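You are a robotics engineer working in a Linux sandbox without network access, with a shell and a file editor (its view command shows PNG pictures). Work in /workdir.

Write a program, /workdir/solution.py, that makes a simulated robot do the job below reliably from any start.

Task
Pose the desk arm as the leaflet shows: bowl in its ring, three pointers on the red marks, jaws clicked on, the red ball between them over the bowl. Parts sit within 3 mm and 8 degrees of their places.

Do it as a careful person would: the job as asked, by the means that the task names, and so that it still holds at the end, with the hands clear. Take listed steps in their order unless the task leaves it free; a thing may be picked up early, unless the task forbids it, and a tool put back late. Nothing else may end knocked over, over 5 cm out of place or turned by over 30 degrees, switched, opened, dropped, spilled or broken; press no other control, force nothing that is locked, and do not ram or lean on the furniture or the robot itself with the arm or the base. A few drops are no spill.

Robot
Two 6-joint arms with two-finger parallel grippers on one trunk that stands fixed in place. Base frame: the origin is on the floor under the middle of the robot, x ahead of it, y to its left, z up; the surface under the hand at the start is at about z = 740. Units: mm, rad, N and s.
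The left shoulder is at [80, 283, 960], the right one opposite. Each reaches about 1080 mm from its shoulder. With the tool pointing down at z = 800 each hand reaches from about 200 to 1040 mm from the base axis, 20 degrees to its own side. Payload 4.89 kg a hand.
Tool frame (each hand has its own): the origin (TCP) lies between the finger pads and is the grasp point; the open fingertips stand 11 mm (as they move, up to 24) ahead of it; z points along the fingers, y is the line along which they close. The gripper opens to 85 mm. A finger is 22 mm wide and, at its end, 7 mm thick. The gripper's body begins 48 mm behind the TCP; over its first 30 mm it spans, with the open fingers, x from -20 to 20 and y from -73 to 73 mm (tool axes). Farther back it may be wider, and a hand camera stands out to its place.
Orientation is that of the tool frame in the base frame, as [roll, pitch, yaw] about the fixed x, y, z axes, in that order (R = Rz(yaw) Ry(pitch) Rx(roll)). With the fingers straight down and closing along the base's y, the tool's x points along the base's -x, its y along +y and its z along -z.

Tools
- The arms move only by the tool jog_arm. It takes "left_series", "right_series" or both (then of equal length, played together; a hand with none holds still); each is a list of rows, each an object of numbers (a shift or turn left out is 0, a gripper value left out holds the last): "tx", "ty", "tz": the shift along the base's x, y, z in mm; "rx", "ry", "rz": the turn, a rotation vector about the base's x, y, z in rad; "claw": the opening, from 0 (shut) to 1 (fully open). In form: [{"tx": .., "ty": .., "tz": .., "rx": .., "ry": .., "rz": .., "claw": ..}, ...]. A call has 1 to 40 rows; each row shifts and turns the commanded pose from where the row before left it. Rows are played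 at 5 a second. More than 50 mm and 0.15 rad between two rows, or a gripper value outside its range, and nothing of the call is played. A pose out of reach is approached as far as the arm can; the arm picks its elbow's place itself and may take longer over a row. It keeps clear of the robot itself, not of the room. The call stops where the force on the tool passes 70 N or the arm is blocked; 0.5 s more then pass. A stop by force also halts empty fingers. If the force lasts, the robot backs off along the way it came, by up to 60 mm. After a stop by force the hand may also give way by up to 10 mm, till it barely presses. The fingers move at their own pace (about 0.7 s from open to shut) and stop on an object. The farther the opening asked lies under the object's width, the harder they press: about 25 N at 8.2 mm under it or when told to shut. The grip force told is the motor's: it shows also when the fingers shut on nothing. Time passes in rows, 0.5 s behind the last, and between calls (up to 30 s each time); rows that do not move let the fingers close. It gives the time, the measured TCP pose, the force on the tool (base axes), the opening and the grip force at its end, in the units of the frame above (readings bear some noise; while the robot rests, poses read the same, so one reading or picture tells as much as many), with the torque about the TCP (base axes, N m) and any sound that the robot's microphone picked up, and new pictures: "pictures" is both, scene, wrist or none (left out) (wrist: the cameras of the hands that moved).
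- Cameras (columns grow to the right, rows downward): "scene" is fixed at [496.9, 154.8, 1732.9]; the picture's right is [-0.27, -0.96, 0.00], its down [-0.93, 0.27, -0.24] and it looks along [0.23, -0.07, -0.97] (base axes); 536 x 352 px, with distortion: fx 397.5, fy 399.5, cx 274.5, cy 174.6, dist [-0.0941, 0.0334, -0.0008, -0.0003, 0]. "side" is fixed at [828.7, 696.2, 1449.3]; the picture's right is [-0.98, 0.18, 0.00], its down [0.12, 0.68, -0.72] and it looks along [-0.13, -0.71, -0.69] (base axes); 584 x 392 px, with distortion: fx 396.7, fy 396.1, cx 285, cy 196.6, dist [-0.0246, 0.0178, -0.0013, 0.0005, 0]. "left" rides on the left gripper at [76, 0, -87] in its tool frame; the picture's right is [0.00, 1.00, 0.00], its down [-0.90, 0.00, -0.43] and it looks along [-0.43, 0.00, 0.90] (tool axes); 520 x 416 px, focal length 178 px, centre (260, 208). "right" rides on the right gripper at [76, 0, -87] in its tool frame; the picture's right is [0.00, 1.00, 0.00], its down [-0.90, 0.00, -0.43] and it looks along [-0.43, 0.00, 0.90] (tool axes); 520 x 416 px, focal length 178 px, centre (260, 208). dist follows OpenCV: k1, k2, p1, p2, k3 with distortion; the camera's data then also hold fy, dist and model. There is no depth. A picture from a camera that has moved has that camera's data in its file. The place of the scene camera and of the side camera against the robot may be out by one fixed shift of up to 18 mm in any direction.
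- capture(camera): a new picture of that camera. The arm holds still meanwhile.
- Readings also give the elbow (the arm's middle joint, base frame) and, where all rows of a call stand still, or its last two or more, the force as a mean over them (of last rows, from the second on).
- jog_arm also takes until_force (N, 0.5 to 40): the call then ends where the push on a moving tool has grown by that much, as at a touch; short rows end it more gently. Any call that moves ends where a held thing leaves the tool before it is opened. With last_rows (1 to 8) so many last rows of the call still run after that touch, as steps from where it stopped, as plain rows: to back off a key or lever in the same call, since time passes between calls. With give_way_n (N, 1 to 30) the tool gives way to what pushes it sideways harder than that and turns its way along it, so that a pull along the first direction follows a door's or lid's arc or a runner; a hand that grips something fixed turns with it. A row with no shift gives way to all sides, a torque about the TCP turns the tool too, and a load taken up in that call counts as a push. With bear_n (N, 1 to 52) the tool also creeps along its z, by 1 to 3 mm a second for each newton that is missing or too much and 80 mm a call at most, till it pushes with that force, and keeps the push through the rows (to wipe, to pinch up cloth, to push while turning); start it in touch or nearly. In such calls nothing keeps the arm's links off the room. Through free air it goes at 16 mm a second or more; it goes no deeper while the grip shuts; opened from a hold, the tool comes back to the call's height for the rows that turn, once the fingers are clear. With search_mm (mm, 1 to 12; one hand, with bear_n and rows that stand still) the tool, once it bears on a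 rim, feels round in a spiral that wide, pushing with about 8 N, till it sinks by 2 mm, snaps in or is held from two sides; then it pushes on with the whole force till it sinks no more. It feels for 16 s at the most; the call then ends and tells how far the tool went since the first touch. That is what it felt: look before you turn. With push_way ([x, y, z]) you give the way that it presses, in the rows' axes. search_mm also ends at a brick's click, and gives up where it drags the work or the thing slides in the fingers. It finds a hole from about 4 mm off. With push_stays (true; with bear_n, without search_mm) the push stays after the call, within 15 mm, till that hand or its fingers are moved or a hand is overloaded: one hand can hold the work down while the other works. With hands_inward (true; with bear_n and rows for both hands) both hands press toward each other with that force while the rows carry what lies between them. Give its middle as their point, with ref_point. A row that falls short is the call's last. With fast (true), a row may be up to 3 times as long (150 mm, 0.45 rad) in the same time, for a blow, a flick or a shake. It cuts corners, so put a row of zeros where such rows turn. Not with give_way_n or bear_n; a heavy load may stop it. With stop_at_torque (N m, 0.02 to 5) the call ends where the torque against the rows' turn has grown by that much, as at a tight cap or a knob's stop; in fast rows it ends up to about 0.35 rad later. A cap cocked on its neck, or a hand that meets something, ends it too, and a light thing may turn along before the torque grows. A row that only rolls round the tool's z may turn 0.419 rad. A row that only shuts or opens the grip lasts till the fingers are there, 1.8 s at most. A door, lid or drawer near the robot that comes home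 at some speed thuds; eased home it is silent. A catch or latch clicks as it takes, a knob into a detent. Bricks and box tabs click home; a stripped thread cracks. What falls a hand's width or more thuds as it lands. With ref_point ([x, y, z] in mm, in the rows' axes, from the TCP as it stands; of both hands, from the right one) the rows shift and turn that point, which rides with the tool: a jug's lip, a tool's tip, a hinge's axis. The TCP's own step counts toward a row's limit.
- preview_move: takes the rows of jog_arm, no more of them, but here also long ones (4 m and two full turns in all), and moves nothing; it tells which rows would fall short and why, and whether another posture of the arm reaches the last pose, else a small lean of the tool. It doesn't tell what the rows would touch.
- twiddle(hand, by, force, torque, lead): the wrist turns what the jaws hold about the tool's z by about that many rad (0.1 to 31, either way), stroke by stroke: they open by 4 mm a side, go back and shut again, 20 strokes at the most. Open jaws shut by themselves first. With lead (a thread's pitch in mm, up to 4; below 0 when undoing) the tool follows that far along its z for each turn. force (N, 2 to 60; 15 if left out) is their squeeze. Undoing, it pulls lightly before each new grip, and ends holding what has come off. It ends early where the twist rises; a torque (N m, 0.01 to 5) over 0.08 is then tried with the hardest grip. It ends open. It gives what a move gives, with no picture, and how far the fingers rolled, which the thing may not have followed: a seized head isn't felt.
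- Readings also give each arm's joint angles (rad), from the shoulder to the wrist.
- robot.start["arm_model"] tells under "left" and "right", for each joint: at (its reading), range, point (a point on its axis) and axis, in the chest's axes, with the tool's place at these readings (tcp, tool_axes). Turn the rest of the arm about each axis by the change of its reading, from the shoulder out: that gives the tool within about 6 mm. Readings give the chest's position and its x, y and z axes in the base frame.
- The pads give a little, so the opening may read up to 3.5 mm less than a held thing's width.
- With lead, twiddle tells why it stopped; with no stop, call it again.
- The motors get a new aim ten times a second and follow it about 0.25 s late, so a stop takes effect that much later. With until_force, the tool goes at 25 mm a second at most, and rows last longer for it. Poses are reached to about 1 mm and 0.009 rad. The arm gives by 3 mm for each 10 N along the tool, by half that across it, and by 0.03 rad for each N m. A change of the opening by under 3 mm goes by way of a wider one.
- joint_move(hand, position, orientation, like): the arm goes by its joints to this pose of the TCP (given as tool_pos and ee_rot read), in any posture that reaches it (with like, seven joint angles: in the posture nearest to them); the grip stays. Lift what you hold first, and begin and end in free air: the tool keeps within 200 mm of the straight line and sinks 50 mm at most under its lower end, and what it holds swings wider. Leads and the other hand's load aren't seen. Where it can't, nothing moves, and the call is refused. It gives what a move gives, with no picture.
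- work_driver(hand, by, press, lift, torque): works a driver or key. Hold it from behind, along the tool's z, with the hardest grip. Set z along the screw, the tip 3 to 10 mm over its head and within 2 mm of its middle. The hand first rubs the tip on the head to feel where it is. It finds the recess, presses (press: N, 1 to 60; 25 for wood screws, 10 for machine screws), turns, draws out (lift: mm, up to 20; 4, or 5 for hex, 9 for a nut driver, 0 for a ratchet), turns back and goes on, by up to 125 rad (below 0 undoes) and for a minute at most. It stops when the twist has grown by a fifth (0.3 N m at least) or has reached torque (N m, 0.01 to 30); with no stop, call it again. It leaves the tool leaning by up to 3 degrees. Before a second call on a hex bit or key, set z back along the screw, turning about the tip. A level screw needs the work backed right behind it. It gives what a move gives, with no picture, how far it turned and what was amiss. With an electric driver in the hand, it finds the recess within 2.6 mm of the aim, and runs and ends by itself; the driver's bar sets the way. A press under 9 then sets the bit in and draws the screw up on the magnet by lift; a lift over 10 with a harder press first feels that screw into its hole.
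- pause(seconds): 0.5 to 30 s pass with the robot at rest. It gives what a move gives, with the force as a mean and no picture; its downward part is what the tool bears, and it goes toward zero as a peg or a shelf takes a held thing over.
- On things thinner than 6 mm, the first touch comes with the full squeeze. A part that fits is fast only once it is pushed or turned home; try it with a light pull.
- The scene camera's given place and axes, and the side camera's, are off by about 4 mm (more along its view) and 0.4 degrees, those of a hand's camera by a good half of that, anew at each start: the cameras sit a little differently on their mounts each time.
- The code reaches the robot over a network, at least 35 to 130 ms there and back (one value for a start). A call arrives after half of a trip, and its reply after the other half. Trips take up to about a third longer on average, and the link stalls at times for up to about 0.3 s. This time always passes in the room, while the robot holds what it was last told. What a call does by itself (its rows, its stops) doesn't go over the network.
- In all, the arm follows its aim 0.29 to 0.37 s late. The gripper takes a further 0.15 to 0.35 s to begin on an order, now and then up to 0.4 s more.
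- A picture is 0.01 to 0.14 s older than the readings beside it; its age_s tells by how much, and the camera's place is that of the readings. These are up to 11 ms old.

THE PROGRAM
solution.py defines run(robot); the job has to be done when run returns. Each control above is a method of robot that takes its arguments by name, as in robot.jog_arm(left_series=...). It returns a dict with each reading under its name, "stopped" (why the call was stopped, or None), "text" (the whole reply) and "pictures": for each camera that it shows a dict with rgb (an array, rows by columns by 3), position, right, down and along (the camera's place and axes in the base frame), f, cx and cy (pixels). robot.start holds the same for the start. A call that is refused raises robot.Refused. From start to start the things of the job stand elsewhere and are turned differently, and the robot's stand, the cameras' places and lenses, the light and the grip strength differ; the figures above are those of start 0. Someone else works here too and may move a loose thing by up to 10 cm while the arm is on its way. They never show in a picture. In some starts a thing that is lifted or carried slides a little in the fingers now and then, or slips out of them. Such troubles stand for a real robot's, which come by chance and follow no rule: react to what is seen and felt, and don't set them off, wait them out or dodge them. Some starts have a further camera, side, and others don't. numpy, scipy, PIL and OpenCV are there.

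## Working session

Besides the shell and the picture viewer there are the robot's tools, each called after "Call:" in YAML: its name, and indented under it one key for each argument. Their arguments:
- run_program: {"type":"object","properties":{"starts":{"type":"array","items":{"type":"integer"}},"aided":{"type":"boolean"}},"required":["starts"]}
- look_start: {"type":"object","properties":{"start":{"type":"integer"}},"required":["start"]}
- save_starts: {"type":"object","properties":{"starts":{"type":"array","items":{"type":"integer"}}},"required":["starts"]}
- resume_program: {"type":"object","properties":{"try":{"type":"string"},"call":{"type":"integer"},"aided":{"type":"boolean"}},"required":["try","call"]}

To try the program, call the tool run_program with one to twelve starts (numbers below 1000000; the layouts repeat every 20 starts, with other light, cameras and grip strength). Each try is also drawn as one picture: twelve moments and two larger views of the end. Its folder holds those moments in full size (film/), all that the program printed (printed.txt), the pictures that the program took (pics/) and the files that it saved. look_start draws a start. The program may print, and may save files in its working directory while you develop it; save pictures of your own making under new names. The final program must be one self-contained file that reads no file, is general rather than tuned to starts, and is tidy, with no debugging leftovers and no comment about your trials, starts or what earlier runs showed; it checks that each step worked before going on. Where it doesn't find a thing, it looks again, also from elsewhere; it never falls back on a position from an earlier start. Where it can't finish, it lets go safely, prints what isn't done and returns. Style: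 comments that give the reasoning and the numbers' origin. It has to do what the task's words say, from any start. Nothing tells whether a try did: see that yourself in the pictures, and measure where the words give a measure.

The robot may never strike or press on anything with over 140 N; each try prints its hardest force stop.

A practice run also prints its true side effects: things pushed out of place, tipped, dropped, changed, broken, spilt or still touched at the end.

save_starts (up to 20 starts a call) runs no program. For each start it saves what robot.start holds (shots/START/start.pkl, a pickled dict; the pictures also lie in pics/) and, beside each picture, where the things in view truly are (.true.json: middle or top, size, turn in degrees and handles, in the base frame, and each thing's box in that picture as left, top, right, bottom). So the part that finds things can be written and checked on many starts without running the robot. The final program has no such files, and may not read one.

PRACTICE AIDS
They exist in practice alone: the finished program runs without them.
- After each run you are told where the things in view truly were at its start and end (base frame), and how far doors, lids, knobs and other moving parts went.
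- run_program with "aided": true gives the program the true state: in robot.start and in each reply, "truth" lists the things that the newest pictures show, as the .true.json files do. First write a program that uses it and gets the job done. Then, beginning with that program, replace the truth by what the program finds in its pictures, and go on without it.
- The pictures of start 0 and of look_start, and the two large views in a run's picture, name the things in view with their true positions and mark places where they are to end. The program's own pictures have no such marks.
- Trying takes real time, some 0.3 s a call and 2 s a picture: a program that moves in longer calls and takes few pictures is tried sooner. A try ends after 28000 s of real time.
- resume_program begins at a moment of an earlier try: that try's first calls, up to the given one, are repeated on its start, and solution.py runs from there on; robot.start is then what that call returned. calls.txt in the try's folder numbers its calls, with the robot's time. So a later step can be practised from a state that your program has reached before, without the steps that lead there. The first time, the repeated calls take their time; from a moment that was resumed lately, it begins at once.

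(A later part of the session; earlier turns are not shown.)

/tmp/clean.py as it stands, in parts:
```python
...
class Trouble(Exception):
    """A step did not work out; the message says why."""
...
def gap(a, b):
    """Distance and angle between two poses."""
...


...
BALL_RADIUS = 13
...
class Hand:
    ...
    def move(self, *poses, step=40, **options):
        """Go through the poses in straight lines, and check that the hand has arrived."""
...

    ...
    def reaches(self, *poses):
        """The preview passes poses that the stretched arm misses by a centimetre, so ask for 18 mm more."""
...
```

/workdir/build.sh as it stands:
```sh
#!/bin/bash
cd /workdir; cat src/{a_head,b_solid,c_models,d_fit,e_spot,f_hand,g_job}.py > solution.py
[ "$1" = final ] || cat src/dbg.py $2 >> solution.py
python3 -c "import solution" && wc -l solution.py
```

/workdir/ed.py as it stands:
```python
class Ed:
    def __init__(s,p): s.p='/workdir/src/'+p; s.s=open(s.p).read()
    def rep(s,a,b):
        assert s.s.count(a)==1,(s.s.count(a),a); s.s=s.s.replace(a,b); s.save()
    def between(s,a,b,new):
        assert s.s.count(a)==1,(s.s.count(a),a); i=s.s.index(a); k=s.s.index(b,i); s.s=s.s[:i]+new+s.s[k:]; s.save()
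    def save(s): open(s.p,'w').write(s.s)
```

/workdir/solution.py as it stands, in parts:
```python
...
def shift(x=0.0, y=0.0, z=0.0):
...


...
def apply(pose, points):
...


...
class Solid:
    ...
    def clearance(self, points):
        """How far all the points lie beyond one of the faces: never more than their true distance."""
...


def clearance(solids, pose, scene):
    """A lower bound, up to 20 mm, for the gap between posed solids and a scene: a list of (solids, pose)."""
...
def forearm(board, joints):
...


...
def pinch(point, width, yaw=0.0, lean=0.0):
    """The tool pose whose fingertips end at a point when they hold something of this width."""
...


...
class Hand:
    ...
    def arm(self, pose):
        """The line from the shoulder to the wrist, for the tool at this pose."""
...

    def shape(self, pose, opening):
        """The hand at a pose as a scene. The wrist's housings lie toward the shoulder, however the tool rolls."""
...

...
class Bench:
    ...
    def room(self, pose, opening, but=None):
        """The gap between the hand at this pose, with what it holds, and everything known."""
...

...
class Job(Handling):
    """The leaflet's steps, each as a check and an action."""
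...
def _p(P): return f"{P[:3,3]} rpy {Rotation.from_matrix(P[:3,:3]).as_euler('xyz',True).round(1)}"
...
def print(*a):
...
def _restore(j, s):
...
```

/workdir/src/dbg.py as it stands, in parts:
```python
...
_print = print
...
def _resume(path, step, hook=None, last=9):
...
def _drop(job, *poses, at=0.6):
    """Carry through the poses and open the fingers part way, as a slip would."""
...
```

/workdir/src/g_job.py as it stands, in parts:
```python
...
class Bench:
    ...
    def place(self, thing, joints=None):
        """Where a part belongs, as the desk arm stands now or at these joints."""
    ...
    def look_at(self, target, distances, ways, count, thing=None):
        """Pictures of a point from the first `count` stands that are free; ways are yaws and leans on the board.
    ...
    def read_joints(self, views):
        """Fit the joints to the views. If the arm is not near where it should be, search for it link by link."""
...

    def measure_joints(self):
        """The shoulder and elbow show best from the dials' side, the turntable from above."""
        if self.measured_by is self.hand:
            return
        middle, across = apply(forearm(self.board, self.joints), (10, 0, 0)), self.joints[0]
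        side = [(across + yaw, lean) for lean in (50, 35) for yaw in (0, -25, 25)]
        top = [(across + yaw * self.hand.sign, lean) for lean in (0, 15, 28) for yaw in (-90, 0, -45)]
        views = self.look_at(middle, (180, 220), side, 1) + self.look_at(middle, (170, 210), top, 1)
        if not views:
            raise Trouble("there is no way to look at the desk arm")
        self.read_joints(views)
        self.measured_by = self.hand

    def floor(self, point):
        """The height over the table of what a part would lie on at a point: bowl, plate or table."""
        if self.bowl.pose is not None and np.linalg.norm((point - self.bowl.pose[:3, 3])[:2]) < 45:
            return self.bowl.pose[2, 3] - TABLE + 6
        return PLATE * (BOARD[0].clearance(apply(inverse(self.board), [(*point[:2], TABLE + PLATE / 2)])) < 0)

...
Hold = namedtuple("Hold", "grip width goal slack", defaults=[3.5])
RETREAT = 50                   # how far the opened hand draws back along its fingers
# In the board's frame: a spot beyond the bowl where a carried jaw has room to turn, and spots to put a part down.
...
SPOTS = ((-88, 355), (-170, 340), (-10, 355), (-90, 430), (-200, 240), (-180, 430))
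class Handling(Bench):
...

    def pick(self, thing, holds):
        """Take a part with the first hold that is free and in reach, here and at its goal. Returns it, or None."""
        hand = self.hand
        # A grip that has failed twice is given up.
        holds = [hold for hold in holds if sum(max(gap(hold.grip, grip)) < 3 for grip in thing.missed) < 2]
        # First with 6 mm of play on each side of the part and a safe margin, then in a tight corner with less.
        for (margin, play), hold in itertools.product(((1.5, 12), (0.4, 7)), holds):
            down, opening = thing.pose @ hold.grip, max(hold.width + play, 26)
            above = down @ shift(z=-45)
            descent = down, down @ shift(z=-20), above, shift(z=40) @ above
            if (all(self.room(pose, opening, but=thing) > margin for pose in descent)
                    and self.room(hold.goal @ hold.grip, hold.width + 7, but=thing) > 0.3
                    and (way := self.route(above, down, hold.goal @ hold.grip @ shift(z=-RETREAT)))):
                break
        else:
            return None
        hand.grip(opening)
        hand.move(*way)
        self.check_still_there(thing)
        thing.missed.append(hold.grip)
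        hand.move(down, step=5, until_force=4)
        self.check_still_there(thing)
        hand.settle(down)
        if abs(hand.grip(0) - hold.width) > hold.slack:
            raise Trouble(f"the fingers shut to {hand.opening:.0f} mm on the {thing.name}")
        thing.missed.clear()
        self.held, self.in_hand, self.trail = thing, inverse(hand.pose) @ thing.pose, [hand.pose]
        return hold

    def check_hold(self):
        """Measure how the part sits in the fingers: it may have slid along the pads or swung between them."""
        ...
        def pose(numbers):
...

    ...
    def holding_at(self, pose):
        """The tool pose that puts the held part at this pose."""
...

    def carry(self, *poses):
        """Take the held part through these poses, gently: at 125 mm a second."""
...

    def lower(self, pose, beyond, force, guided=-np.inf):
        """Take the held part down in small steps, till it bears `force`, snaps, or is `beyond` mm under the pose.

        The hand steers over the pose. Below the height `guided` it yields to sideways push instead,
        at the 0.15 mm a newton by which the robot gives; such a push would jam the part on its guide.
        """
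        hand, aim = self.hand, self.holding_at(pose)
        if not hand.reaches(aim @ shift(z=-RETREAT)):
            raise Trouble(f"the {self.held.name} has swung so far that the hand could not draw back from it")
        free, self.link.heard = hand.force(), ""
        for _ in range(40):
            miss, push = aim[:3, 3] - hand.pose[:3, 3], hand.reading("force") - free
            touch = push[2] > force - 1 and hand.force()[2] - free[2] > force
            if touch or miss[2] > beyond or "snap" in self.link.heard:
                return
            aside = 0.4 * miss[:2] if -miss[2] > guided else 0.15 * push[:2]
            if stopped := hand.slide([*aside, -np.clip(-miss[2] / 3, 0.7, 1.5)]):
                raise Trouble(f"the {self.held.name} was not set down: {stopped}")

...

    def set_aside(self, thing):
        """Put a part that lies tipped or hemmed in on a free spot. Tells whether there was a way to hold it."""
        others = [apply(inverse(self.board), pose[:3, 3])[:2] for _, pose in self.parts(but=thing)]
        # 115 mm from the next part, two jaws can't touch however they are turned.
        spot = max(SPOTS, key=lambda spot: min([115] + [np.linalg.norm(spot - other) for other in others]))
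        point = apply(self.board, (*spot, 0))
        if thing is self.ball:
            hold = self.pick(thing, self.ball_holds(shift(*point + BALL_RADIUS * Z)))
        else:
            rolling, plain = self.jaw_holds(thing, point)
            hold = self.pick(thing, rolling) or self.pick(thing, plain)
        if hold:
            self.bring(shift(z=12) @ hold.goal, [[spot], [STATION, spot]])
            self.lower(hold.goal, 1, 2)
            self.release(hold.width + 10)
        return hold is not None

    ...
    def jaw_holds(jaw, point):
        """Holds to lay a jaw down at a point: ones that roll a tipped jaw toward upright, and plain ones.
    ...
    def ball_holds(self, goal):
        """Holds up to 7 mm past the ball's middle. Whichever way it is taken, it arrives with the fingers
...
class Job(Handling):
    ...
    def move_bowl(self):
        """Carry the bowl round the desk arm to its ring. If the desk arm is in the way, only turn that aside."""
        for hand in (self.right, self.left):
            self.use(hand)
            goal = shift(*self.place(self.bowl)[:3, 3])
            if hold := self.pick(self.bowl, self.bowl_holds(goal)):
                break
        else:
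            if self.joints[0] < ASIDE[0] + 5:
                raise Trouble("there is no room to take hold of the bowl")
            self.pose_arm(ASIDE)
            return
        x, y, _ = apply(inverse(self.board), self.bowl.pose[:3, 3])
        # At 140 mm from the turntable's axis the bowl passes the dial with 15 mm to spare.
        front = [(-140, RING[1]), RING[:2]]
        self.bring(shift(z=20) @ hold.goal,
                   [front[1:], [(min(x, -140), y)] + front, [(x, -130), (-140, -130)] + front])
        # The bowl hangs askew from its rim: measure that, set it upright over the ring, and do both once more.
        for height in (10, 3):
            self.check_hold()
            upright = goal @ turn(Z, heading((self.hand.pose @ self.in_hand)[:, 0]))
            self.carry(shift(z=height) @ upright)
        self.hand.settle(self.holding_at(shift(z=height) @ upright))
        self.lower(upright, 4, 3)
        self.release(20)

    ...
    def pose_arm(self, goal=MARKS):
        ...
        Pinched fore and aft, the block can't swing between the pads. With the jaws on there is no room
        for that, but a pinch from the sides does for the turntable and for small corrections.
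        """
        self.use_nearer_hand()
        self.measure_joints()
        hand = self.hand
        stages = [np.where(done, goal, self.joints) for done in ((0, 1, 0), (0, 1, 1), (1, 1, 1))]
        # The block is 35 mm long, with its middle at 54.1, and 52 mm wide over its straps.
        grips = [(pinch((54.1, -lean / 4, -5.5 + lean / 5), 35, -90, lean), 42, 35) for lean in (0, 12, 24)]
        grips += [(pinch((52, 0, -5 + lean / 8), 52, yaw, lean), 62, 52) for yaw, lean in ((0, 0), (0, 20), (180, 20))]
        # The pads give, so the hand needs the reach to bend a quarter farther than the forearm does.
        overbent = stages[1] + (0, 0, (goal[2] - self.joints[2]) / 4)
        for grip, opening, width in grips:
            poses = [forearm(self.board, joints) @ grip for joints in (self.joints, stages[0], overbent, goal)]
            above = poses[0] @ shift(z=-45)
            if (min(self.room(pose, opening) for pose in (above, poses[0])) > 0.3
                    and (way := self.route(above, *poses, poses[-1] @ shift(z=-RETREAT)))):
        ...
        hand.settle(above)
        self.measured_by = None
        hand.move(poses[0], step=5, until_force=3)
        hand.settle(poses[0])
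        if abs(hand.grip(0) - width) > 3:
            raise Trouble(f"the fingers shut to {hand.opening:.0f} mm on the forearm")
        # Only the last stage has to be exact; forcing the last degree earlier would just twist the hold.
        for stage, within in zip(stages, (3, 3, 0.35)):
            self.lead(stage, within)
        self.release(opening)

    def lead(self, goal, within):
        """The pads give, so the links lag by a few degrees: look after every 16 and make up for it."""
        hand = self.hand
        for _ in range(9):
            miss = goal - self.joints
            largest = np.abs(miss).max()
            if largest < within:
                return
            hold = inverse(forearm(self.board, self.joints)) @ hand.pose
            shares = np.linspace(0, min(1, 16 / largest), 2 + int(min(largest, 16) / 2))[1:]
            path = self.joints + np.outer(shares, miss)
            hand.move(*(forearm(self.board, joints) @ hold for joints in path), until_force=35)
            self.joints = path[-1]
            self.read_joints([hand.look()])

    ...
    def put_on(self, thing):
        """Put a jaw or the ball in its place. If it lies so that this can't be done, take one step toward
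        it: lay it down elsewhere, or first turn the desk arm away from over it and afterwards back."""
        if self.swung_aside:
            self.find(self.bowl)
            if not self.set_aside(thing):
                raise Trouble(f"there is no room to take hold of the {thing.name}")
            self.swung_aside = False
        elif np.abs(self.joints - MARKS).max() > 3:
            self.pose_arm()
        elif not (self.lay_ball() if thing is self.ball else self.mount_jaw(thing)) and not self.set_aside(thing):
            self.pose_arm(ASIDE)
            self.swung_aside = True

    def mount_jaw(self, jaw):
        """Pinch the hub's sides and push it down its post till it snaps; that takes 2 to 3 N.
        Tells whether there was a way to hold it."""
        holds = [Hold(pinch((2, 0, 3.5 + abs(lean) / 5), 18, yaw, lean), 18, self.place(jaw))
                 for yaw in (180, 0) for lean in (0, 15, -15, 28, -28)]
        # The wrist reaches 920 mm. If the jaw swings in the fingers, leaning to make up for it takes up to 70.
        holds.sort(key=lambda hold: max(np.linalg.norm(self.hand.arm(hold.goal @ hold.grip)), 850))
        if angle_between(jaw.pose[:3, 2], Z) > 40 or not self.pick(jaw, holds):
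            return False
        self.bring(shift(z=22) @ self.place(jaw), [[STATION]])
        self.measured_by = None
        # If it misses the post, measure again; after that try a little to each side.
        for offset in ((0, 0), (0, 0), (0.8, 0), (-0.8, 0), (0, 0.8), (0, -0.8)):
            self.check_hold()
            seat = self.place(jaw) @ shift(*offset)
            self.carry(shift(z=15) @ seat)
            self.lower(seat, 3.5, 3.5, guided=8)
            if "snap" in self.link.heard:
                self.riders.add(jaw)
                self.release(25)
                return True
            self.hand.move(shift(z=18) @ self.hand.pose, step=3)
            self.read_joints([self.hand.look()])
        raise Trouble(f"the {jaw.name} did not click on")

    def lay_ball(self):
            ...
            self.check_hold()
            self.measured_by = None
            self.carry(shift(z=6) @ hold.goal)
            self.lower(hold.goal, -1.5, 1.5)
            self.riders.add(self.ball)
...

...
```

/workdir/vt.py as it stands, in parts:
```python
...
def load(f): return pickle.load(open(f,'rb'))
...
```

```bash
cd /workdir; awk -F'[][ ]' '$2>=279 && $2<=330' runs/047_start317/log.txt | grep -v "fit examine" | cut -c1-220; sed -n 320,330p runs/047_start317/calls.txt; cat > t39.py <<'E'
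import pickle,sys,numpy as np,types
import importlib.util
sp=importlib.util.spec_from_file_location('s','/workdir/solution.py'); s=importlib.util.module_from_spec(sp); sp.loader.exec_module(s)
np.set_printoptions(precision=1,suppress=True,linewidth=200)
j=s.Job(types.SimpleNamespace(start={})); s._restore(j,pickle.load(open('runs/047_start317/s92.pkl','rb')))
for joints in ((-30,0,0),(-30,45,45),(15,45,45)):
  for lean in (0,12,16,18,20,24):
    grip=s.pinch((54.1, -lean / 4, -5.5 + lean / 5), 35, -90, lean); j.joints=np.array(joints,float)
    p=s.forearm(j.board,j.joints)@grip
    r=[np.linalg.norm(j.hand.arm(s.forearm(j.board,q)@grip)) for q in ((-30,0,0),(-30,45,45),(-30,45,56))]
    print(joints,lean,round(j.room(p,42),2),round(j.room(p@s.shift(z=-45),42),2),np.array(r), round(np.linalg.norm(j.hand.arm(p@s.shift(z=-45)))))
E
python3 t39.py
```

```text
[280 t541] pick orange jaw  [-2.67  0.44 27.96] rpy [-180.     0.3    0.1] op 18.2
[280 t541] STATE bring 
[282 t547] bring  
[282 t547] STATE check_hold 
[283 t547]   fit check_hold [67] [  2.02  -0.67   4.67   0.1  -17.48  -0.37] 0.93 
[283 t547] check_hold  [-4.12 -0.23 31.28] rpy [-179.8  -17.2   -0.3] op 18.2
[285 t549] Trouble: the orange jaw has swung so far that the hand could not draw back from it
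[286 t566]     jog_arm stopped in row 29 (left hand): the force on the tool changed by as much as was asked; the commanded pose now lies on the row's line, as far along as the tool got []
[288 t570] STATE seated orange jaw
[299 t582]   fit read_joints [68, 69] [15.16 44.99 44.84] 0.93 [15.0, 44.9, 45.2]
[305 t590] examine orange jaw True [761.87 152.67 739.35] rpy [-0.7 -0.1 70.3] | rel [ 153.91  -48.69 -134.54] rpy [ -0.8   0.1 -34.9] | true [771.0, 175.0, 748.0] 100.0 0
[305 t590] seated orange jaw False 
[305 t590] STATE put_on orange jaw
[309 t600]   fit check_still_there [72] [-0.04 -0.02 -0.1  -0.01  0.01  0.05] 0.95 
[311 t603]   fit check_still_there [73] [-0.05  0.13 -0.15 -0.01  0.01 -0.1 ] 0.92 
[317 t612] pick orange jaw  [-1.81  0.03 27.44] rpy [-179.8   -0.2    0.2] op 18.0
[317 t612] STATE bring 
[319 t618] bring  
[319 t618] STATE check_hold 
[320 t618]   fit check_hold [74] [-0.48 -0.45  3.78 -0.02 -5.49 -0.26] 0.66 
[320 t618]   fit check_hold [74] [ 0.23 -0.44  1.74 -0.   -2.35 -0.16] 0.59 
[320 t618]   fit check_hold [74] [-2.48 -0.51 11.2   0.04 -8.7  -0.34] 0.74 
[320 t618]   fit check_hold [74] [-0.75 -0.45  4.37 -0.02 -5.2  -0.27] 0.67 
[320 t618]   fit check_hold [74] [  2.05  -0.43   5.49   0.03 -23.85  -0.4 ] 0.93 
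[320 t618] check_hold  [-4.23 -0.38 31.23] rpy [-179.8  -24.1   -0.2] op 18.0
[322 t620] Trouble: the orange jaw has swung so far that the hand could not draw back from it
[323 t622]     jog_arm None ['left hand out of reach, approached as far as the arm can: row 1 (row 1: joint 3 at its end (1 is at the shoulder); short by 11.0 mm and 0.0 rad)']
[325 t624]     jog_arm None ['left hand out of reach, approached as far as the arm can: row 1 (row 1: joint 3 at its end (1 is at the shoulder); short by 5.0 mm and 0.0 rad)']
[325 t624] STATE seated orange jaw
320 617.7 s capture
321 620.5 s jog_arm
322 620.7 s preview_move
323 621.7 s jog_arm
324 623.4 s jog_arm
325 624.4 s jog_arm
326 624.8 s preview_move
327 631.0 s jog_arm
328 631.1 s capture
329 631.4 s preview_move
330 631.6 s preview_move
(-30, 0, 0) 0 2.97 17.85 [929.7 917.1 953.5] 936
(-30, 0, 0) 12 1.52 17.11 [901.  887.8 924.9] 902
(-30, 0, 0) 16 0.77 16.52 [891.8 878.2 915.1] 892
(-30, 0, 0) 18 0.41 16.15 [887.4 873.4 910.2] 886
(-30, 0, 0) 20 0.06 15.75 [883.  868.7 905.4] 881
(-30, 0, 0) 24 0.17 14.83 [874.4 859.6 895.7] 871
(-30, 45, 45) 0 2.97 17.85 [929.7 917.1 953.5] 927
(-30, 45, 45) 12 1.52 17.11 [901.  887.8 924.9] 893
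(-30, 45, 45) 16 0.77 16.52 [891.8 878.2 915.1] 881
(-30, 45, 45) 18 0.41 16.15 [887.4 873.4 910.2] 876
(-30, 45, 45) 20 0.06 15.75 [883.  868.7 905.4] 870
(-30, 45, 45) 24 0.17 14.83 [874.4 859.6 895.7] 860
(15, 45, 45) 0 2.97 17.85 [929.7 917.1 953.5] 850
(15, 45, 45) 12 1.52 17.11 [901.  887.8 924.9] 791
(15, 45, 45) 16 0.77 16.52 [891.8 878.2 915.1] 772
(15, 45, 45) 18 0.41 16.15 [887.4 873.4 910.2] 762
(15, 45, 45) 20 0.06 15.75 [883.  868.7 905.4] 752
(15, 45, 45) 24 0.17 14.83 [874.4 859.6 895.7] 732
```

```bash
cd /workdir; cp old/src_014/g_job.py src/g_job.py; ./build.sh; echo "swings seen for jaws:"; for d in runs/03[12]_* runs/04[02367]_*; do grep -h "\] check_hold" $d/log.txt | grep -E "op 1[6-9]" | sed -E 's/.*rpy \[ *[-0-9.]+ +([-0-9.]+).*/\1/' | tr '\n' ' ' | sed "s#^#${d:5} #"; echo; done | awk '{s=0; for(i=2;i<=NF;i++) if (($i>3||$i<-3) && !($i>13.5&&$i<16.5) && !($i<-13.5&&$i>-16.5)) s=1; if (s) print}'; grep "pick orange" runs/047_start311/log.txt; cat > t40.py <<'E'
import pickle,sys,numpy as np,types,itertools
import importlib.util
sp=importlib.util.spec_from_file_location('s','/workdir/solution.py'); s=importlib.util.module_from_spec(sp); sp.loader.exec_module(s)
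np.set_printoptions(precision=1,suppress=True,linewidth=200)
j=s.Job(types.SimpleNamespace(start={})); s._restore(j,pickle.load(open('runs/047_start317/s407.pkl','rb')))
j.orange.pose=pickle.load(open('runs/047_start317/s401.pkl','rb'))['poses']['orange']
print(j.hand.side,j.joints,s._p(j.orange.pose),s._p(j.bowl.pose))
t=j.orange; point=s.apply(j.board,(*s.SPOTS[1],0))
rolling,plain=j.jaw_holds(t,point)
for h in plain:
    down=t.pose@h.grip; above=down@s.shift(z=-45)
    r=[j.room(p,26,but=t) for p in (down,down@s.shift(z=-20),above,s.shift(z=40)@above)]
    b=min(s.clearance(*piece,[(j.bowl.shell,j.bowl.pose)]) for piece in j.hand.shape(down,26))
    if min(r)>-3: print(s._p(down),np.array(r),round(b,1),round(j.room(h.goal@h.grip,24,but=t),1))
E
python3 t40.py
```

```text
1471 solution.py
swings seen for jaws:
031_start1 -4.3 14.7 
031_start15 -9.9 -2.7 
031_start7 -3.2 1.8 
031_start9 -0.5 -3.4 
032_start100 -19.8 -0.1 
032_start102 -4. -4.1 
032_start112 -12.5 -0.6 
032_start114 -2.2 -3.8 
040_start226 -3.6 -2.4 -8.6 
042_start306 -4.7 -1.1 
042_start309 0.1 -4.2 
042_start311 26.3 9.7 
043_start318 -3.9 -3.7 -0.1 
043_start332 -4.3 -2.2 
047_start1017 -3.1 -0.7 13.7 
047_start317 -17.2 -24.1 
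047_start341 -0. 3.4 
[222 t335] pick orange jaw  NONE
[222 t335] pick orange jaw  NONE
[231 t353] pick orange jaw  [-33.69   0.12  43.91] rpy [179.9  14.9  -0.2] op 5.8
[269 t407] pick orange jaw  [ 0.1  -0.36 30.65] rpy [179.9  14.8  -0. ] op 18.1Traceback (most recent call last):
  File "/workdir/t40.py", line 5, in <module>
    j=s.Job(types.SimpleNamespace(start={})); s._restore(j,pickle.load(open('runs/047_start317/s407.pkl','rb')))
                                                                       ~~~~^^^^^^^^^^^^^^^^^^^^^^^^^^^^^^^^^^^
FileNotFoundError: [Errno 2] No such file or directory: 'runs/047_start317/s407.pkl'
```

```bash
cd /workdir; ls runs/047_start317 | grep '^s[0-9]' | tr '\n' ' '; sed -i 's/s407.pkl/s401.pkl/' t40.py; python3 t40.py; grep -h "check_hold  \[" runs/042_start311/log.txt runs/043_start317/log.txt; grep -h "pick .* jaw" runs/042_start311/log.txt runs/031_start1/log.txt
```

```text
s134.pkl s140.pkl s146.pkl s152.pkl s158.pkl s165.pkl s172.pkl s205.pkl s211.pkl s242.pkl s248.pkl s268.pkl s280.pkl s282.pkl s288.pkl s305.pkl s317.pkl s319.pkl s325.pkl s348.pkl s380.pkl s401.pkl s409.pkl s415.pkl s423.pkl s429.pkl s437.pkl s443.pkl s45.pkl s451.pkl s457.pkl s465.pkl s471.pkl s479.pkl s485.pkl s493.pkl s499.pkl s507.pkl s513.pkl s531.pkl s54.pkl s62.pkl s64.pkl s66.pkl s77.pkl s83.pkl s92.pkl left [-30.1  45.3  45.3] [766.5  62.4 764.2] rpy [103.4  -1.5 -92.6] [765.   38.4 748.2] rpy [ 0.   0.4 -0.5]
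[758.1  48.3 785.9] rpy [-180.    -1.5  -92.6] [-1.9  5.8 20.  20. ] -1.9 10.3
[758.1  48.3 785.9] rpy [-180.     1.5   87.4] [-1.9  5.8 20.  20. ] -1.9 10.3
[70 t105] check_hold  [  0.77 -41.2   84.12] rpy [179.9 -16.3 -90.6] op 5.2
[72 t107] check_hold  [  0.83 -40.88  84.21] rpy [-179.9  -16.3  -91.1] op 5.2
[190 t291] check_hold  [ 1.95 -0.22 33.83] rpy [-179.9   26.3    0.1] op 18.0
[253 t380] check_hold  [-1.31 -0.18 31.34] rpy [179.8   9.7  -0.5] op 18.4
[313 t461] check_hold  [ 0.06 -0.79 17.94] rpy [ 179.8   -0.3 -179.8] op 26.0
[69 t119] check_hold  [  1.46 -40.78  83.02] rpy [-179.7  -16.4  -89.9] op 4.2
[71 t120] check_hold  [  1.02 -40.3   82.63] rpy [-179.6  -16.7  -90. ] op 4.2
[211 t344] check_hold  [-0.57 -0.6  27.26] rpy [-179.9   -0.6   -0.2] op 18.1
[265 t433] check_hold  [ 0.1  -0.38 30.41] rpy [-179.9   14.9   -0.5] op 18.0
[362 t593] check_hold  [ 0.23 -0.32 17.42] rpy [179.9   0.2 179.7] op 25.9
[187 t285] pick orange jaw  [ 2.3  -0.16 33.7 ] rpy [-180.    27.8    0.2] op 18.0
[250 t375] pick white jaw  [-0.79  0.3  31.27] rpy [179.8  15.   -0.4] op 18.4
[229 t324] pick orange jaw  [-2.69 -0.58 26.88] rpy [-180.    -0.2   -0.1] op 18.1
[257 t368] pick orange jaw  [-1.86 -0.66 27.56] rpy [-180.    -0.1   -0.2] op 18.1
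[314 t450] pick white jaw  [ 0.05  0.71 30.29] rpy [-179.9   15.1   -0.1] op 18.1
```

```bash
cd /workdir; python3 - <<'E'
from ed import Ed
g=Ed('g_job.py')
# 1. lead
g.rep('''35, -90, lean), 42, 35) for lean in (0, 12, 24)]''','''35, -90, lean), 42, 35) for lean in (0, 12, 18)]''')
g.rep('''            self.lead(stage, within)
''','''            self.lead(grip, stage, within)
''')
g.rep('''    def lead(self, goal, within):
        """The pads give, so the links lag by a few degrees: look after every 16 and make up for it."""
''','''    def lead(self, grip, goal, within):
        """The pads give, so the links lag by a few degrees: look after every 16 and make up for it.

        That tips the hand against the block. Past 14 degrees the opened fingers would catch on it, and
        every degree can cost 4 mm of reach; so a twisted hold is given up for a new one.
        """
''')
g.rep('''            hand.move(*(forearm(self.board, joints) @ hold for joints in path), until_force=35)
''','''            way = [forearm(self.board, joints) @ hold for joints in path]
            if gap(hold, grip)[1] > 14 or not hand.reaches(way[-1]):
                raise Trouble("the hold on the forearm has twisted")
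            hand.move(*way, until_force=35)
''')
# 3. reach for a swung jaw
g.rep('''        # The wrist reaches 920 mm. If the jaw swings in the fingers, leaning to make up for it takes up to 70.
        holds.sort(key=lambda hold: max(np.linalg.norm(self.hand.arm(hold.goal @ hold.grip)), 850))
''','''        # The wrist reaches 920 mm. If the jaw swings in the fingers, leaning by 25 degrees for it takes up to 120.
        holds.sort(key=lambda hold: max(np.linalg.norm(self.hand.arm(hold.goal @ hold.grip)), 800))
''')
# 4. hover
g.rep('''    def lower(self, pose, beyond''','''    def hover(self, pose, height):
        """Hold the part this high over a pose, provided that the hand can set it down there and draw back."""
        aim = self.holding_at(pose)
        if not self.hand.reaches(shift(z=height) @ aim, aim @ shift(z=-RETREAT)):
            raise Trouble(f"the {self.held.name} has swung so far that its place is out of the hand's reach")
        self.carry(shift(z=height) @ pose)

    def lower(self, pose, beyond''')
g.rep('''        if not hand.reaches(aim @ shift(z=-RETREAT)):
            raise Trouble(f"the {self.held.name} has swung so far that the hand could not draw back from it")
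''','')
g.rep('''            self.carry(shift(z=height) @ upright)
''','''            self.hover(upright, height)
''')
g.rep('''            self.carry(shift(z=15) @ seat)
''','''            self.hover(seat, 15)
''')
g.rep('''            self.carry(shift(z=6) @ hold.goal)
''','''            self.hover(hold.goal, 6)
''')
# 5. last resort
g.rep('''RETREAT = 50                   # how far''','''# The room that the hand must have to pick a part up, and the play between the part and the open fingers:
# first with a safe margin, then in a tight corner. Only as a last resort may the hand brush something;
# its model is drawn wide, the light bowl gives way, and the descent stops at a touch.
CLEAR, BRUSHING = ((1.5, 12), (0.4, 7)), ((-2, 7), (-4, 7))
RETREAT = 50                   # how far''')
g.rep('''    def pick(self, thing, holds):''','''    def pick(self, thing, holds, margins=CLEAR):''')
g.rep('''        # First with 6 mm of play on each side of the part and a safe margin, then in a tight corner with less.
        for (margin, play), hold in itertools.product(((1.5, 12), (0.4, 7)), holds):
''','''        for (margin, play), hold in itertools.product(margins, holds):
''')
g.rep('''    def set_aside(self, thing):''','''    def set_aside(self, thing, margins=CLEAR):''')
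g.rep('''self.ball_holds(shift(*point + BALL_RADIUS * Z)))''','''self.ball_holds(shift(*point + BALL_RADIUS * Z)), margins)''')
g.rep('''self.pick(thing, rolling) or self.pick(thing, plain)''','''self.pick(thing, rolling, margins) or self.pick(thing, plain, margins)''')
g.rep('''            if not self.set_aside(thing):
                raise''','''            if not (self.set_aside(thing) or self.set_aside(thing, BRUSHING)):
                raise''')
E
diff old/src_014/g_job.py src/g_job.py | head -120; cat src/x3.py; cat queue.txt; ./build.sh dev src/x3.py; awk 'length>120' src/g_job.py
```

```text
266a267,270
> # The room that the hand must have to pick a part up, and the play between the part and the open fingers:
> # first with a safe margin, then in a tight corner. Only as a last resort may the hand brush something;
> # its model is drawn wide, the light bowl gives way, and the descent stops at a touch.
> CLEAR, BRUSHING = ((1.5, 12), (0.4, 7)), ((-2, 7), (-4, 7))
286c290
<     def pick(self, thing, holds):
---
>     def pick(self, thing, holds, margins=CLEAR):
291,292c295
<         # First with 6 mm of play on each side of the part and a safe margin, then in a tight corner with less.
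<         for (margin, play), hold in itertools.product(((1.5, 12), (0.4, 7)), holds):
---
>         for (margin, play), hold in itertools.product(margins, holds):
367a371,377
>     def hover(self, pose, height):
>         """Hold the part this high over a pose, provided that the hand can set it down there and draw back."""
>         aim = self.holding_at(pose)
>         if not self.hand.reaches(shift(z=height) @ aim, aim @ shift(z=-RETREAT)):
>             raise Trouble(f"the {self.held.name} has swung so far that its place is out of the hand's reach")
>         self.carry(shift(z=height) @ pose)
> 
375,376d384
<         if not hand.reaches(aim @ shift(z=-RETREAT)):
<             raise Trouble(f"the {self.held.name} has swung so far that the hand could not draw back from it")
403c411
<     def set_aside(self, thing):
---
>     def set_aside(self, thing, margins=CLEAR):
410c418
<             hold = self.pick(thing, self.ball_holds(shift(*point + BALL_RADIUS * Z)))
---
>             hold = self.pick(thing, self.ball_holds(shift(*point + BALL_RADIUS * Z)), margins)
413c421
<             hold = self.pick(thing, rolling) or self.pick(thing, plain)
---
>             hold = self.pick(thing, rolling, margins) or self.pick(thing, plain, margins)
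515c523
<             self.carry(shift(z=height) @ upright)
---
>             self.hover(upright, height)
546c554
<         grips = [(pinch((54.1, -lean / 4, -5.5 + lean / 5), 35, -90, lean), 42, 35) for lean in (0, 12, 24)]
---
>         grips = [(pinch((54.1, -lean / 4, -5.5 + lean / 5), 35, -90, lean), 42, 35) for lean in (0, 12, 18)]
566c574
<             self.lead(stage, within)
---
>             self.lead(grip, stage, within)
569,570c577,582
<     def lead(self, goal, within):
<         """The pads give, so the links lag by a few degrees: look after every 16 and make up for it."""
---
>     def lead(self, grip, goal, within):
>         """The pads give, so the links lag by a few degrees: look after every 16 and make up for it.
> 
>         That tips the hand against the block. Past 14 degrees the opened fingers would catch on it, and
>         every degree can cost 4 mm of reach; so a twisted hold is given up for a new one.
>         """
580c592,595
<             hand.move(*(forearm(self.board, joints) @ hold for joints in path), until_force=35)
---
>             way = [forearm(self.board, joints) @ hold for joints in path]
>             if gap(hold, grip)[1] > 14 or not hand.reaches(way[-1]):
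>                 raise Trouble("the hold on the forearm has twisted")
>             hand.move(*way, until_force=35)
605c620
<             if not self.set_aside(thing):
---
>             if not (self.set_aside(thing) or self.set_aside(thing, BRUSHING)):
619,620c634,635
<         # The wrist reaches 920 mm. If the jaw swings in the fingers, leaning to make up for it takes up to 70.
<         holds.sort(key=lambda hold: max(np.linalg.norm(self.hand.arm(hold.goal @ hold.grip)), 850))
---
>         # The wrist reaches 920 mm. If the jaw swings in the fingers, leaning by 25 degrees for it takes up to 120.
>         holds.sort(key=lambda hold: max(np.linalg.norm(self.hand.arm(hold.goal @ hold.grip)), 800))
629c644
<             self.carry(shift(z=15) @ seat)
---
>             self.hover(seat, 15)
646c661
<             self.carry(shift(z=6) @ hold.goal)
---
>             self.hover(hold.goal, 6)
_run3 = run
def run(robot):
    lines = open('/workdir/queue.txt').read().splitlines(); open('/workdir/queue.txt', 'w').write('\n'.join(lines[1:]))
    _print(lines[0]); exec(lines[0]); _run3(robot)
1490 solution.py
```

```bash
cd /workdir; cat > queue.txt <<'E'
_resume('047_start317/s401.pkl', 3, None, 4)
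_resume('047_start317/s319.pkl', 3, lambda job: job.mount_jaw.__func__ and (job.check_hold(), job.hover(job.place(job.held), 15)), 4)
_resume('047_start317/s282.pkl', 3, lambda job: _drop(job, job.place(job.held) @ shift(35, -10, 22), at=0.99), 4)
_resume('047_start317/s282.pkl', 3, lambda job: _drop(job, job.place(job.held) @ shift(45, 15, 22), at=0.99), 4)
_resume('047_start317/s282.pkl', 3, lambda job: _drop(job, job.place(job.held) @ shift(25, -25, 22), at=0.99), 4)
E
echo ok
```

```text
ok
```

Call:
resume_program:
  try: "047_start317"
  call: 401
  aided: true

```text
start 317: the program ran to its end; ended at 1438 s after 252 calls; force stops 3, the hardest at 101 N; side effects: none; picture: runs/048_start317/film.png
truly, at the start (base frame, mm): target bowl middle [833.0, -326.0, 778.0], turned -110.0 degrees; red trial ball middle [915.0, 205.0, 758.0], turned 90.0 degrees; orange jaw middle [773.0, 174.0, 748.0], turned 100.0 degrees; white jaw middle [831.0, 186.0, 748.0], turned 109.0 degrees; arm turntable middle [814.0, -155.0, 794.0], turned to -30.0 degrees (shut -60.0, open 75.0); upper arm link middle [851.0, -91.0, 810.0], turned to -0.0 degrees (shut -5.0, open 100.0); forearm link middle [892.0, -21.0, 809.0], turned to 0.0 degrees (shut -20.0, open 90.0); green trial ball middle [915.0, 255.0, 758.0], turned 90.0 degrees; yellow trial ball middle [915.0, 155.0, 758.0], turned 90.0 degrees; green bus lead middle [803.0, 500.0, 743.0]
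truly, at the end (base frame, mm): target bowl middle [764.0, 38.0, 786.0], turned -111.0 degrees; red trial ball middle [915.0, 205.0, 758.0], turned 90.0 degrees; orange jaw middle [729.0, 200.0, 748.0], turned 120.0 degrees; white jaw middle [859.0, 245.0, 748.0], turned 106.0 degrees
truly, parts that move: arm turntable turns from -60 (shut) to 75 (open) degrees: -30 at the start, -30.5 to 75 on the way, 75 at the end; upper arm link turns from -5 (shut) to 100 (open) degrees: -0 at the start, -0.1 to 59.4 on the way, 51.2 at the end; forearm link turns from -20 (shut) to 90 (open) degrees: 0 at the start, -20 to 0 on the way, -8.4 at the end
_resume('047_start317/s401.pkl', 3, None, 4)
[60] Trouble: the desk arm was not made out
[79] Trouble: the desk arm was not made out
[98] Trouble: the desk arm was not made out
[117] Trouble: the desk arm was not made out
[136] Trouble: the desk arm was not made out
[155] Trouble: the desk arm was not made out
[174] Trouble: the desk arm was not made out
[193] Trouble: the desk arm was not made out
[212] Trouble: the desk arm was not made out
[231] Trouble: the desk arm was not made out
[250] Trouble: the desk arm was not made out
[250] Not done: click the orange jaw on
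[252] real 1053 cpu 299 pics 52
```

Call:
resume_program:
  try: "047_start317"
  call: 319
  aided: true

```text
start 317: the program ran to its end; ended at 809 s after 83 calls; force stops 8, the hardest at 101 N; side effects: none; picture: runs/049_start317/film.png
truly, at the start (base frame, mm): target bowl middle [833.0, -326.0, 778.0], turned -110.0 degrees; red trial ball middle [915.0, 205.0, 758.0], turned 90.0 degrees; orange jaw middle [773.0, 174.0, 748.0], turned 100.0 degrees; white jaw middle [831.0, 186.0, 748.0], turned 109.0 degrees; arm turntable middle [814.0, -155.0, 794.0], turned to -30.0 degrees (shut -60.0, open 75.0); upper arm link middle [851.0, -91.0, 810.0], turned to -0.0 degrees (shut -5.0, open 100.0); forearm link middle [892.0, -21.0, 809.0], turned to 0.0 degrees (shut -20.0, open 90.0); green trial ball middle [915.0, 255.0, 758.0], turned 90.0 degrees; yellow trial ball middle [915.0, 155.0, 758.0], turned 90.0 degrees; green bus lead middle [803.0, 500.0, 743.0]
truly, at the end (base frame, mm): target bowl middle [764.0, 38.0, 786.0], turned -111.0 degrees; red trial ball middle [915.0, 205.0, 758.0], turned 90.0 degrees; orange jaw middle [773.0, 174.0, 748.0], turned 100.0 degrees; white jaw middle [831.0, 186.0, 748.0], turned 109.0 degrees; forearm link middle [727.0, -131.0, 933.0], turned to -20.0 degrees (shut -20.0, open 90.0); upper arm link middle [766.0, -143.0, 864.0], turned to 46.8 degrees (shut -5.0, open 100.0); arm turntable middle [815.0, -156.0, 794.0], turned to 75.0 degrees (shut -60.0, open 75.0); yellow trial ball middle [915.0, 155.0, 758.0], turned 90.0 degrees; leaflet middle [1069.0, 144.0, 873.0], turned -86.0 degrees
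truly, parts that move: arm turntable turns from -60 (shut) to 75 (open) degrees: -30 at the start, -30.5 to 75 on the way, 75 at the end; upper arm link turns from -5 (shut) to 100 (open) degrees: -0 at the start, -0.1 to 59.4 on the way, 46.8 at the end; forearm link turns from -20 (shut) to 90 (open) degrees: 0 at the start, -20 to 0 on the way, -20 at the end
_resume('047_start317/s319.pkl', 3, lambda job: job.mount_jaw.__func__ and (job.check_hold(), job.hover(job.place(job.held), 15)), 4)
[2] Trouble (hook): the orange jaw has left the fingers
[7] Trouble: the left hand ended 40 mm from its aim: stopped in row 19 (left hand): the force on the tool passed i
[10] Trouble: the left hand ended 13 mm from its aim: stopped in row 6 (left hand): the force on the tool passed it
[19] Trouble: the left hand ended 44 mm from its aim: stopped in row 11 (left hand): the force on the tool passed i
[21] Trouble: the left hand ended 23 mm from its aim: out of reach
[30] Trouble: the left hand ended 41 mm from its aim: stopped in row 9 (left hand): the force on the tool passed it
[32] Trouble: the left hand ended 17 mm from its aim: out of reach
[41] Trouble: the left hand ended 13 mm from its aim: stopped in row 17 (left hand): the force on the tool passed i
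[50] Trouble: the desk arm was not made out
[59] Trouble: the desk arm was not made out
[61] Trouble: the left hand ended 13 mm from its aim: stopped in row 17 (left hand): the force on the tool passed i
[70] Trouble: the desk arm was not made out
[81] Trouble: the desk arm was not made out
[81] Not done: click the orange jaw on
[83] real 456 cpu 106 pics 12
```

Call:
resume_program:
  try: "047_start317"
  call: 282
  aided: true

```text
start 317: the program ran to its end; ended at 734 s after 94 calls; force stops 6, the hardest at 101 N; side effects: none; picture: runs/050_start317/film.png
truly, at the start (base frame, mm): target bowl middle [833.0, -326.0, 778.0], turned -110.0 degrees; red trial ball middle [915.0, 205.0, 758.0], turned 90.0 degrees; orange jaw middle [773.0, 174.0, 748.0], turned 100.0 degrees; white jaw middle [831.0, 186.0, 748.0], turned 109.0 degrees; arm turntable middle [814.0, -155.0, 794.0], turned to -30.0 degrees (shut -60.0, open 75.0); upper arm link middle [851.0, -91.0, 810.0], turned to -0.0 degrees (shut -5.0, open 100.0); forearm link middle [892.0, -21.0, 809.0], turned to 0.0 degrees (shut -20.0, open 90.0); green trial ball middle [915.0, 255.0, 758.0], turned 90.0 degrees; yellow trial ball middle [915.0, 155.0, 758.0], turned 90.0 degrees; green bus lead middle [803.0, 500.0, 743.0]
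truly, at the end (base frame, mm): target bowl middle [764.0, 38.0, 786.0], turned -111.0 degrees; red trial ball middle [915.0, 205.0, 758.0], turned 90.0 degrees; orange jaw middle [773.0, 174.0, 748.0], turned 100.0 degrees; white jaw middle [831.0, 186.0, 748.0], turned 109.0 degrees; forearm link middle [719.0, -127.0, 926.0], turned to -19.9 degrees (shut -20.0, open 90.0); upper arm link middle [763.0, -141.0, 860.0], turned to 42.8 degrees (shut -5.0, open 100.0); arm turntable middle [815.0, -156.0, 794.0], turned to 73.7 degrees (shut -60.0, open 75.0); yellow trial ball middle [915.0, 155.0, 758.0], turned 90.0 degrees
truly, parts that move: arm turntable turns from -60 (shut) to 75 (open) degrees: -30 at the start, -30.5 to 75 on the way, 73.7 at the end; upper arm link turns from -5 (shut) to 100 (open) degrees: -0 at the start, -0.1 to 59.4 on the way, 42.8 at the end; forearm link turns from -20 (shut) to 90 (open) degrees: 0 at the start, -20 to 0 on the way, -19.9 at the end
_resume('047_start317/s282.pkl', 3, lambda job: _drop(job, job.place(job.held) @ shift(35, -10, 22), at=0.99), 4)
[3] Trouble (hook): dropped at [-60.23 186.37 182.54] rpy [180.    0.5 105.5]
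[8] Trouble: the left hand ended 22 mm from its aim: stopped in row 20 (left hand): the force on the tool passed i
[11] Trouble: the left hand ended 15 mm from its aim: out of reach
[23] Trouble: the left hand ended 12 mm from its aim: stopped in row 13 (left hand): the force on the tool passed i
[32] Trouble: the left hand ended 26 mm from its aim: stopped in row 15 (left hand): the force on the tool passed i
[34] Trouble: the left hand ended 16 mm from its aim: out of reach
[43] Trouble: the left hand ended 15 mm from its aim: out of reach
[52] Trouble: the left hand ended 17 mm from its aim: stopped in row 14 (left hand): the force on the tool passed i
[61] Trouble: the desk arm was not made out
[63] Trouble: the left hand ended 4 mm from its aim: out of reach
[72] Trouble: the left hand ended 6 mm from its aim: out of reach
[83] Trouble: the desk arm was not made out
[92] Trouble: the desk arm was not made out
[92] Not done: click the orange jaw on
[94] real 441 cpu 89 pics 11
```

Call:
resume_program:
  try: "047_start317"
  call: 282
  aided: true

```text
start 317: the program ran to its end; ended at 713 s after 76 calls; force stops 5, the hardest at 78 N; side effects: ta fore is still touched; picture: runs/051_start317/film.png
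truly, at the start (base frame, mm): target bowl middle [833.0, -326.0, 778.0], turned -110.0 degrees; red trial ball middle [915.0, 205.0, 758.0], turned 90.0 degrees; orange jaw middle [773.0, 174.0, 748.0], turned 100.0 degrees; white jaw middle [831.0, 186.0, 748.0], turned 109.0 degrees; arm turntable middle [814.0, -155.0, 794.0], turned to -30.0 degrees (shut -60.0, open 75.0); upper arm link middle [851.0, -91.0, 810.0], turned to -0.0 degrees (shut -5.0, open 100.0); forearm link middle [892.0, -21.0, 809.0], turned to 0.0 degrees (shut -20.0, open 90.0); green trial ball middle [915.0, 255.0, 758.0], turned 90.0 degrees; yellow trial ball middle [915.0, 155.0, 758.0], turned 90.0 degrees; green bus lead middle [803.0, 500.0, 743.0]
truly, at the end (base frame, mm): target bowl middle [764.0, 38.0, 786.0], turned -111.0 degrees; red trial ball middle [915.0, 205.0, 758.0], turned 90.0 degrees; orange jaw middle [773.0, 174.0, 748.0], turned 100.0 degrees; white jaw middle [831.0, 186.0, 748.0], turned 109.0 degrees; forearm link middle [722.0, -130.0, 929.0], turned to -20.0 degrees (shut -20.0, open 90.0); upper arm link middle [764.0, -142.0, 862.0], turned to 44.6 degrees (shut -5.0, open 100.0); arm turntable middle [815.0, -156.0, 794.0], turned to 75.0 degrees (shut -60.0, open 75.0); yellow trial ball middle [915.0, 155.0, 758.0], turned 90.0 degrees
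truly, parts that move: arm turntable turns from -60 (shut) to 75 (open) degrees: -30 at the start, -30 to 75 on the way, 75 at the end; upper arm link turns from -5 (shut) to 100 (open) degrees: -0 at the start, -0 to 55.8 on the way, 44.6 at the end; forearm link turns from -20 (shut) to 90 (open) degrees: 0 at the start, -20 to 0 on the way, -20 at the end
_resume('047_start317/s282.pkl', 3, lambda job: _drop(job, job.place(job.held) @ shift(45, 15, 22), at=0.99), 4)
[3] Trouble (hook): dropped at [-86.82 189.   182.74] rpy [180.    0.3 105.6]
[8] Trouble: the left hand ended 20 mm from its aim: stopped in row 19 (left hand): the force on the tool passed i
[11] Trouble: the left hand ended 14 mm from its aim: out of reach
[14] Trouble: the left hand ended 15 mm from its aim: out of reach
[17] Trouble: the left hand ended 12 mm from its aim: stopped in row 3 (left hand): the force on the tool passed it
[26] Trouble: the left hand ended 30 mm from its aim: stopped in row 14 (left hand): the force on the tool passed i
[28] Trouble: the left hand ended 15 mm from its aim: out of reach
[37] Trouble: the left hand ended 17 mm from its aim: stopped in row 16 (left hand): the force on the tool passed i
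[45] Trouble: the left hand ended 16 mm from its aim: out of reach
[47] Trouble: the left hand ended 42 mm from its aim: stopped in row 8 (left hand): the force on the tool passed it
[56] Trouble: the desk arm was not made out
[65] Trouble: the desk arm was not made out
[74] Trouble: the desk arm was not made out
[74] Not done: click the orange jaw on
[76] Not done: draw the hand away; the left hand ended 29 mm from its aim: out of reach
[76] real 221 cpu 87 pics 9
```

Call:
resume_program:
  try: "047_start317"
  call: 282
  aided: true

```text
start 317: the program ran to its end; ended at 656 s after 71 calls; force stops 5, the hardest at 77 N; side effects: ta fore is still touched; picture: runs/052_start317/film.png
truly, at the start (base frame, mm): target bowl middle [833.0, -326.0, 778.0], turned -110.0 degrees; red trial ball middle [915.0, 205.0, 758.0], turned 90.0 degrees; orange jaw middle [773.0, 174.0, 748.0], turned 100.0 degrees; white jaw middle [831.0, 186.0, 748.0], turned 109.0 degrees; arm turntable middle [814.0, -155.0, 794.0], turned to -30.0 degrees (shut -60.0, open 75.0); upper arm link middle [851.0, -91.0, 810.0], turned to -0.0 degrees (shut -5.0, open 100.0); forearm link middle [892.0, -21.0, 809.0], turned to 0.0 degrees (shut -20.0, open 90.0); green trial ball middle [915.0, 255.0, 758.0], turned 90.0 degrees; yellow trial ball middle [915.0, 155.0, 758.0], turned 90.0 degrees; green bus lead middle [803.0, 500.0, 743.0]
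truly, at the end (base frame, mm): target bowl middle [764.0, 38.0, 786.0], turned -111.0 degrees; red trial ball middle [915.0, 205.0, 758.0], turned 90.0 degrees; orange jaw middle [773.0, 174.0, 748.0], turned 100.0 degrees; white jaw middle [831.0, 186.0, 748.0], turned 109.0 degrees; forearm link middle [726.0, -131.0, 932.0], turned to -20.0 degrees (shut -20.0, open 90.0); upper arm link middle [766.0, -143.0, 863.0], turned to 46.5 degrees (shut -5.0, open 100.0); arm turntable middle [815.0, -156.0, 794.0], turned to 75.0 degrees (shut -60.0, open 75.0); yellow trial ball middle [915.0, 155.0, 758.0], turned 90.0 degrees
truly, parts that move: arm turntable turns from -60 (shut) to 75 (open) degrees: -30 at the start, -30 to 75 on the way, 75 at the end; upper arm link turns from -5 (shut) to 100 (open) degrees: -0 at the start, -0 to 52.8 on the way, 46.5 at the end; forearm link turns from -20 (shut) to 90 (open) degrees: 0 at the start, -20 to 0 on the way, -20 at the end
_resume('047_start317/s282.pkl', 3, lambda job: _drop(job, job.place(job.held) @ shift(25, -25, 22), at=0.99), 4)
[3] Trouble (hook): dropped at [-43.23 180.15 183.14] rpy [180.    0.4 105.5]
[8] Trouble: the left hand ended 23 mm from its aim: stopped in row 19 (left hand): the force on the tool passed i
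[11] Trouble: the left hand ended 15 mm from its aim: out of reach
[14] Trouble: the left hand ended 13 mm from its aim: out of reach
[17] Trouble: the left hand ended 11 mm from its aim: stopped in row 3 (left hand): the force on the tool passed it
[26] Trouble: the left hand ended 28 mm from its aim: stopped in row 15 (left hand): the force on the tool passed i
[28] Trouble: the left hand ended 17 mm from its aim: out of reach
[37] Trouble: the left hand ended 16 mm from its aim: stopped in row 16 (left hand): the force on the tool passed i
[45] Trouble: the left hand ended 12 mm from its aim: out of reach
[47] Trouble: the left hand ended 5 mm from its aim: out of reach
[56] Trouble: the left hand ended 5 mm from its aim: out of reach
[58] Trouble: the left hand ended 6 mm from its aim: stopped in row 19 (left hand): the force on the tool passed it
[67] Trouble: the desk arm was not made out
[69] Not done: click the orange jaw on
[71] real 109 cpu 33 pics 6
```

```bash
cd /workdir; python3 - <<'E'
from ed import Ed
g=Ed('g_job.py')
s=open('src/g_job.py').read()
a=s.index('    def measure_joints(self):'); b=s.index('    def floor(self, point):')
g.rep(s[a:b],'''    def look_at_arm(self, distance):
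        """The shoulder and elbow show best from the dials' side, the turntable from above."""
        middle, across = apply(forearm(self.board, self.joints), (10, 0, 0)), self.joints[0]
        side = [(across + yaw, lean) for lean in (50, 35) for yaw in (0, -25, 25)]
        top = [(across + yaw * self.hand.sign, lean) for lean in (0, 15, 28) for yaw in (-90, 0, -45)]
        views = (self.look_at(middle, (distance + 10, distance + 50), side, 1)
                 + self.look_at(middle, (distance, distance + 40), top, 1))
        if not views:
            raise Trouble("there is no way to look at the desk arm")
        self.read_joints(views)

    def measure_joints(self):
        """Measure the desk arm from close by. If it is not made out, first find it from where all of it shows."""
        if self.measured_by is self.hand:
            return
        try:
            self.look_at_arm(170)
        except Trouble:
            self.look_at_arm(290)
            self.look_at_arm(170)
        self.measured_by = self.hand

''')
E
./build.sh dev src/x3.py; grep -n "STATE" runs/043_start317/log.txt | cut -c1-60 | tr '\n' ';'
```

```text
1499 solution.py
6:[45 t73] STATE bowl_placed ;10:[54 t90] STATE move_bowl ;14:[66 t111] STATE bring ;16:[68 t119] STATE check_hold ;19:[70 t120] STATE check_hold ;24:[89 t148] STATE bowl_placed ;28:[95 t158] STATE arm_posed ;31:[104 t169] STATE pose_arm ;50:[150 t242] STATE arm_posed ;53:[156 t251] STATE pose_arm ;59:[168 t273] STATE arm_posed ;62:[174 t282] STATE seated orange jaw;69:[196 t318] STATE put_on orange jaw;73:[208 t338] STATE bring ;75:[210 t344] STATE check_hold ;95:[230 t371] STATE seated orange jaw;102:[245 t391] STATE seated white jaw;108:[254 t410] STATE put_on white jaw;112:[262 t427] STATE bring ;114:[264 t433] STATE check_hold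 ;134:[284 t459] STATE seated white jaw;141:[300 t480] STATE arm_posed ;143:[300 t480] STATE pose_arm ;151:[325 t526] STATE arm_posed ;154:[331 t537] STATE seated red ball;159:[351 t574] STATE put_on red ball;163:[359 t587] STATE bring ;165:[361 t593] STATE check_hold ;170:[371 t606] STATE seated red ball;175:[386 t626] STATE bowl_placed ;179:[392 t637] STATE arm_posed ;181:[392 t637] STATE seated red ball;186:[398 t647] STATE arm_posed ;
```

```bash
cd /workdir; cat > queue.txt <<'E'
_resume('043_start317/s210.pkl', 3, lambda job: _drop(job, job.place(job.held) @ shift(35, -10, 22), at=0.99), 4)
_resume('043_start317/s210.pkl', 3, lambda job: _drop(job, job.place(job.held) @ shift(45, 15, 22), at=0.99), 4)
_resume('043_start317/s210.pkl', 3, lambda job: _drop(job, job.place(job.held) @ shift(28, -25, 22), at=0.99), 4)
_resume('043_start317/s174.pkl', 2, lambda job: (setattr(job, 'joints', np.array([-20., 70, 10])), setattr(job, 'measured_by', None), job.look_at_arm(290), _print(job.joints)), 3)
E
echo ok
```

```text
ok
```

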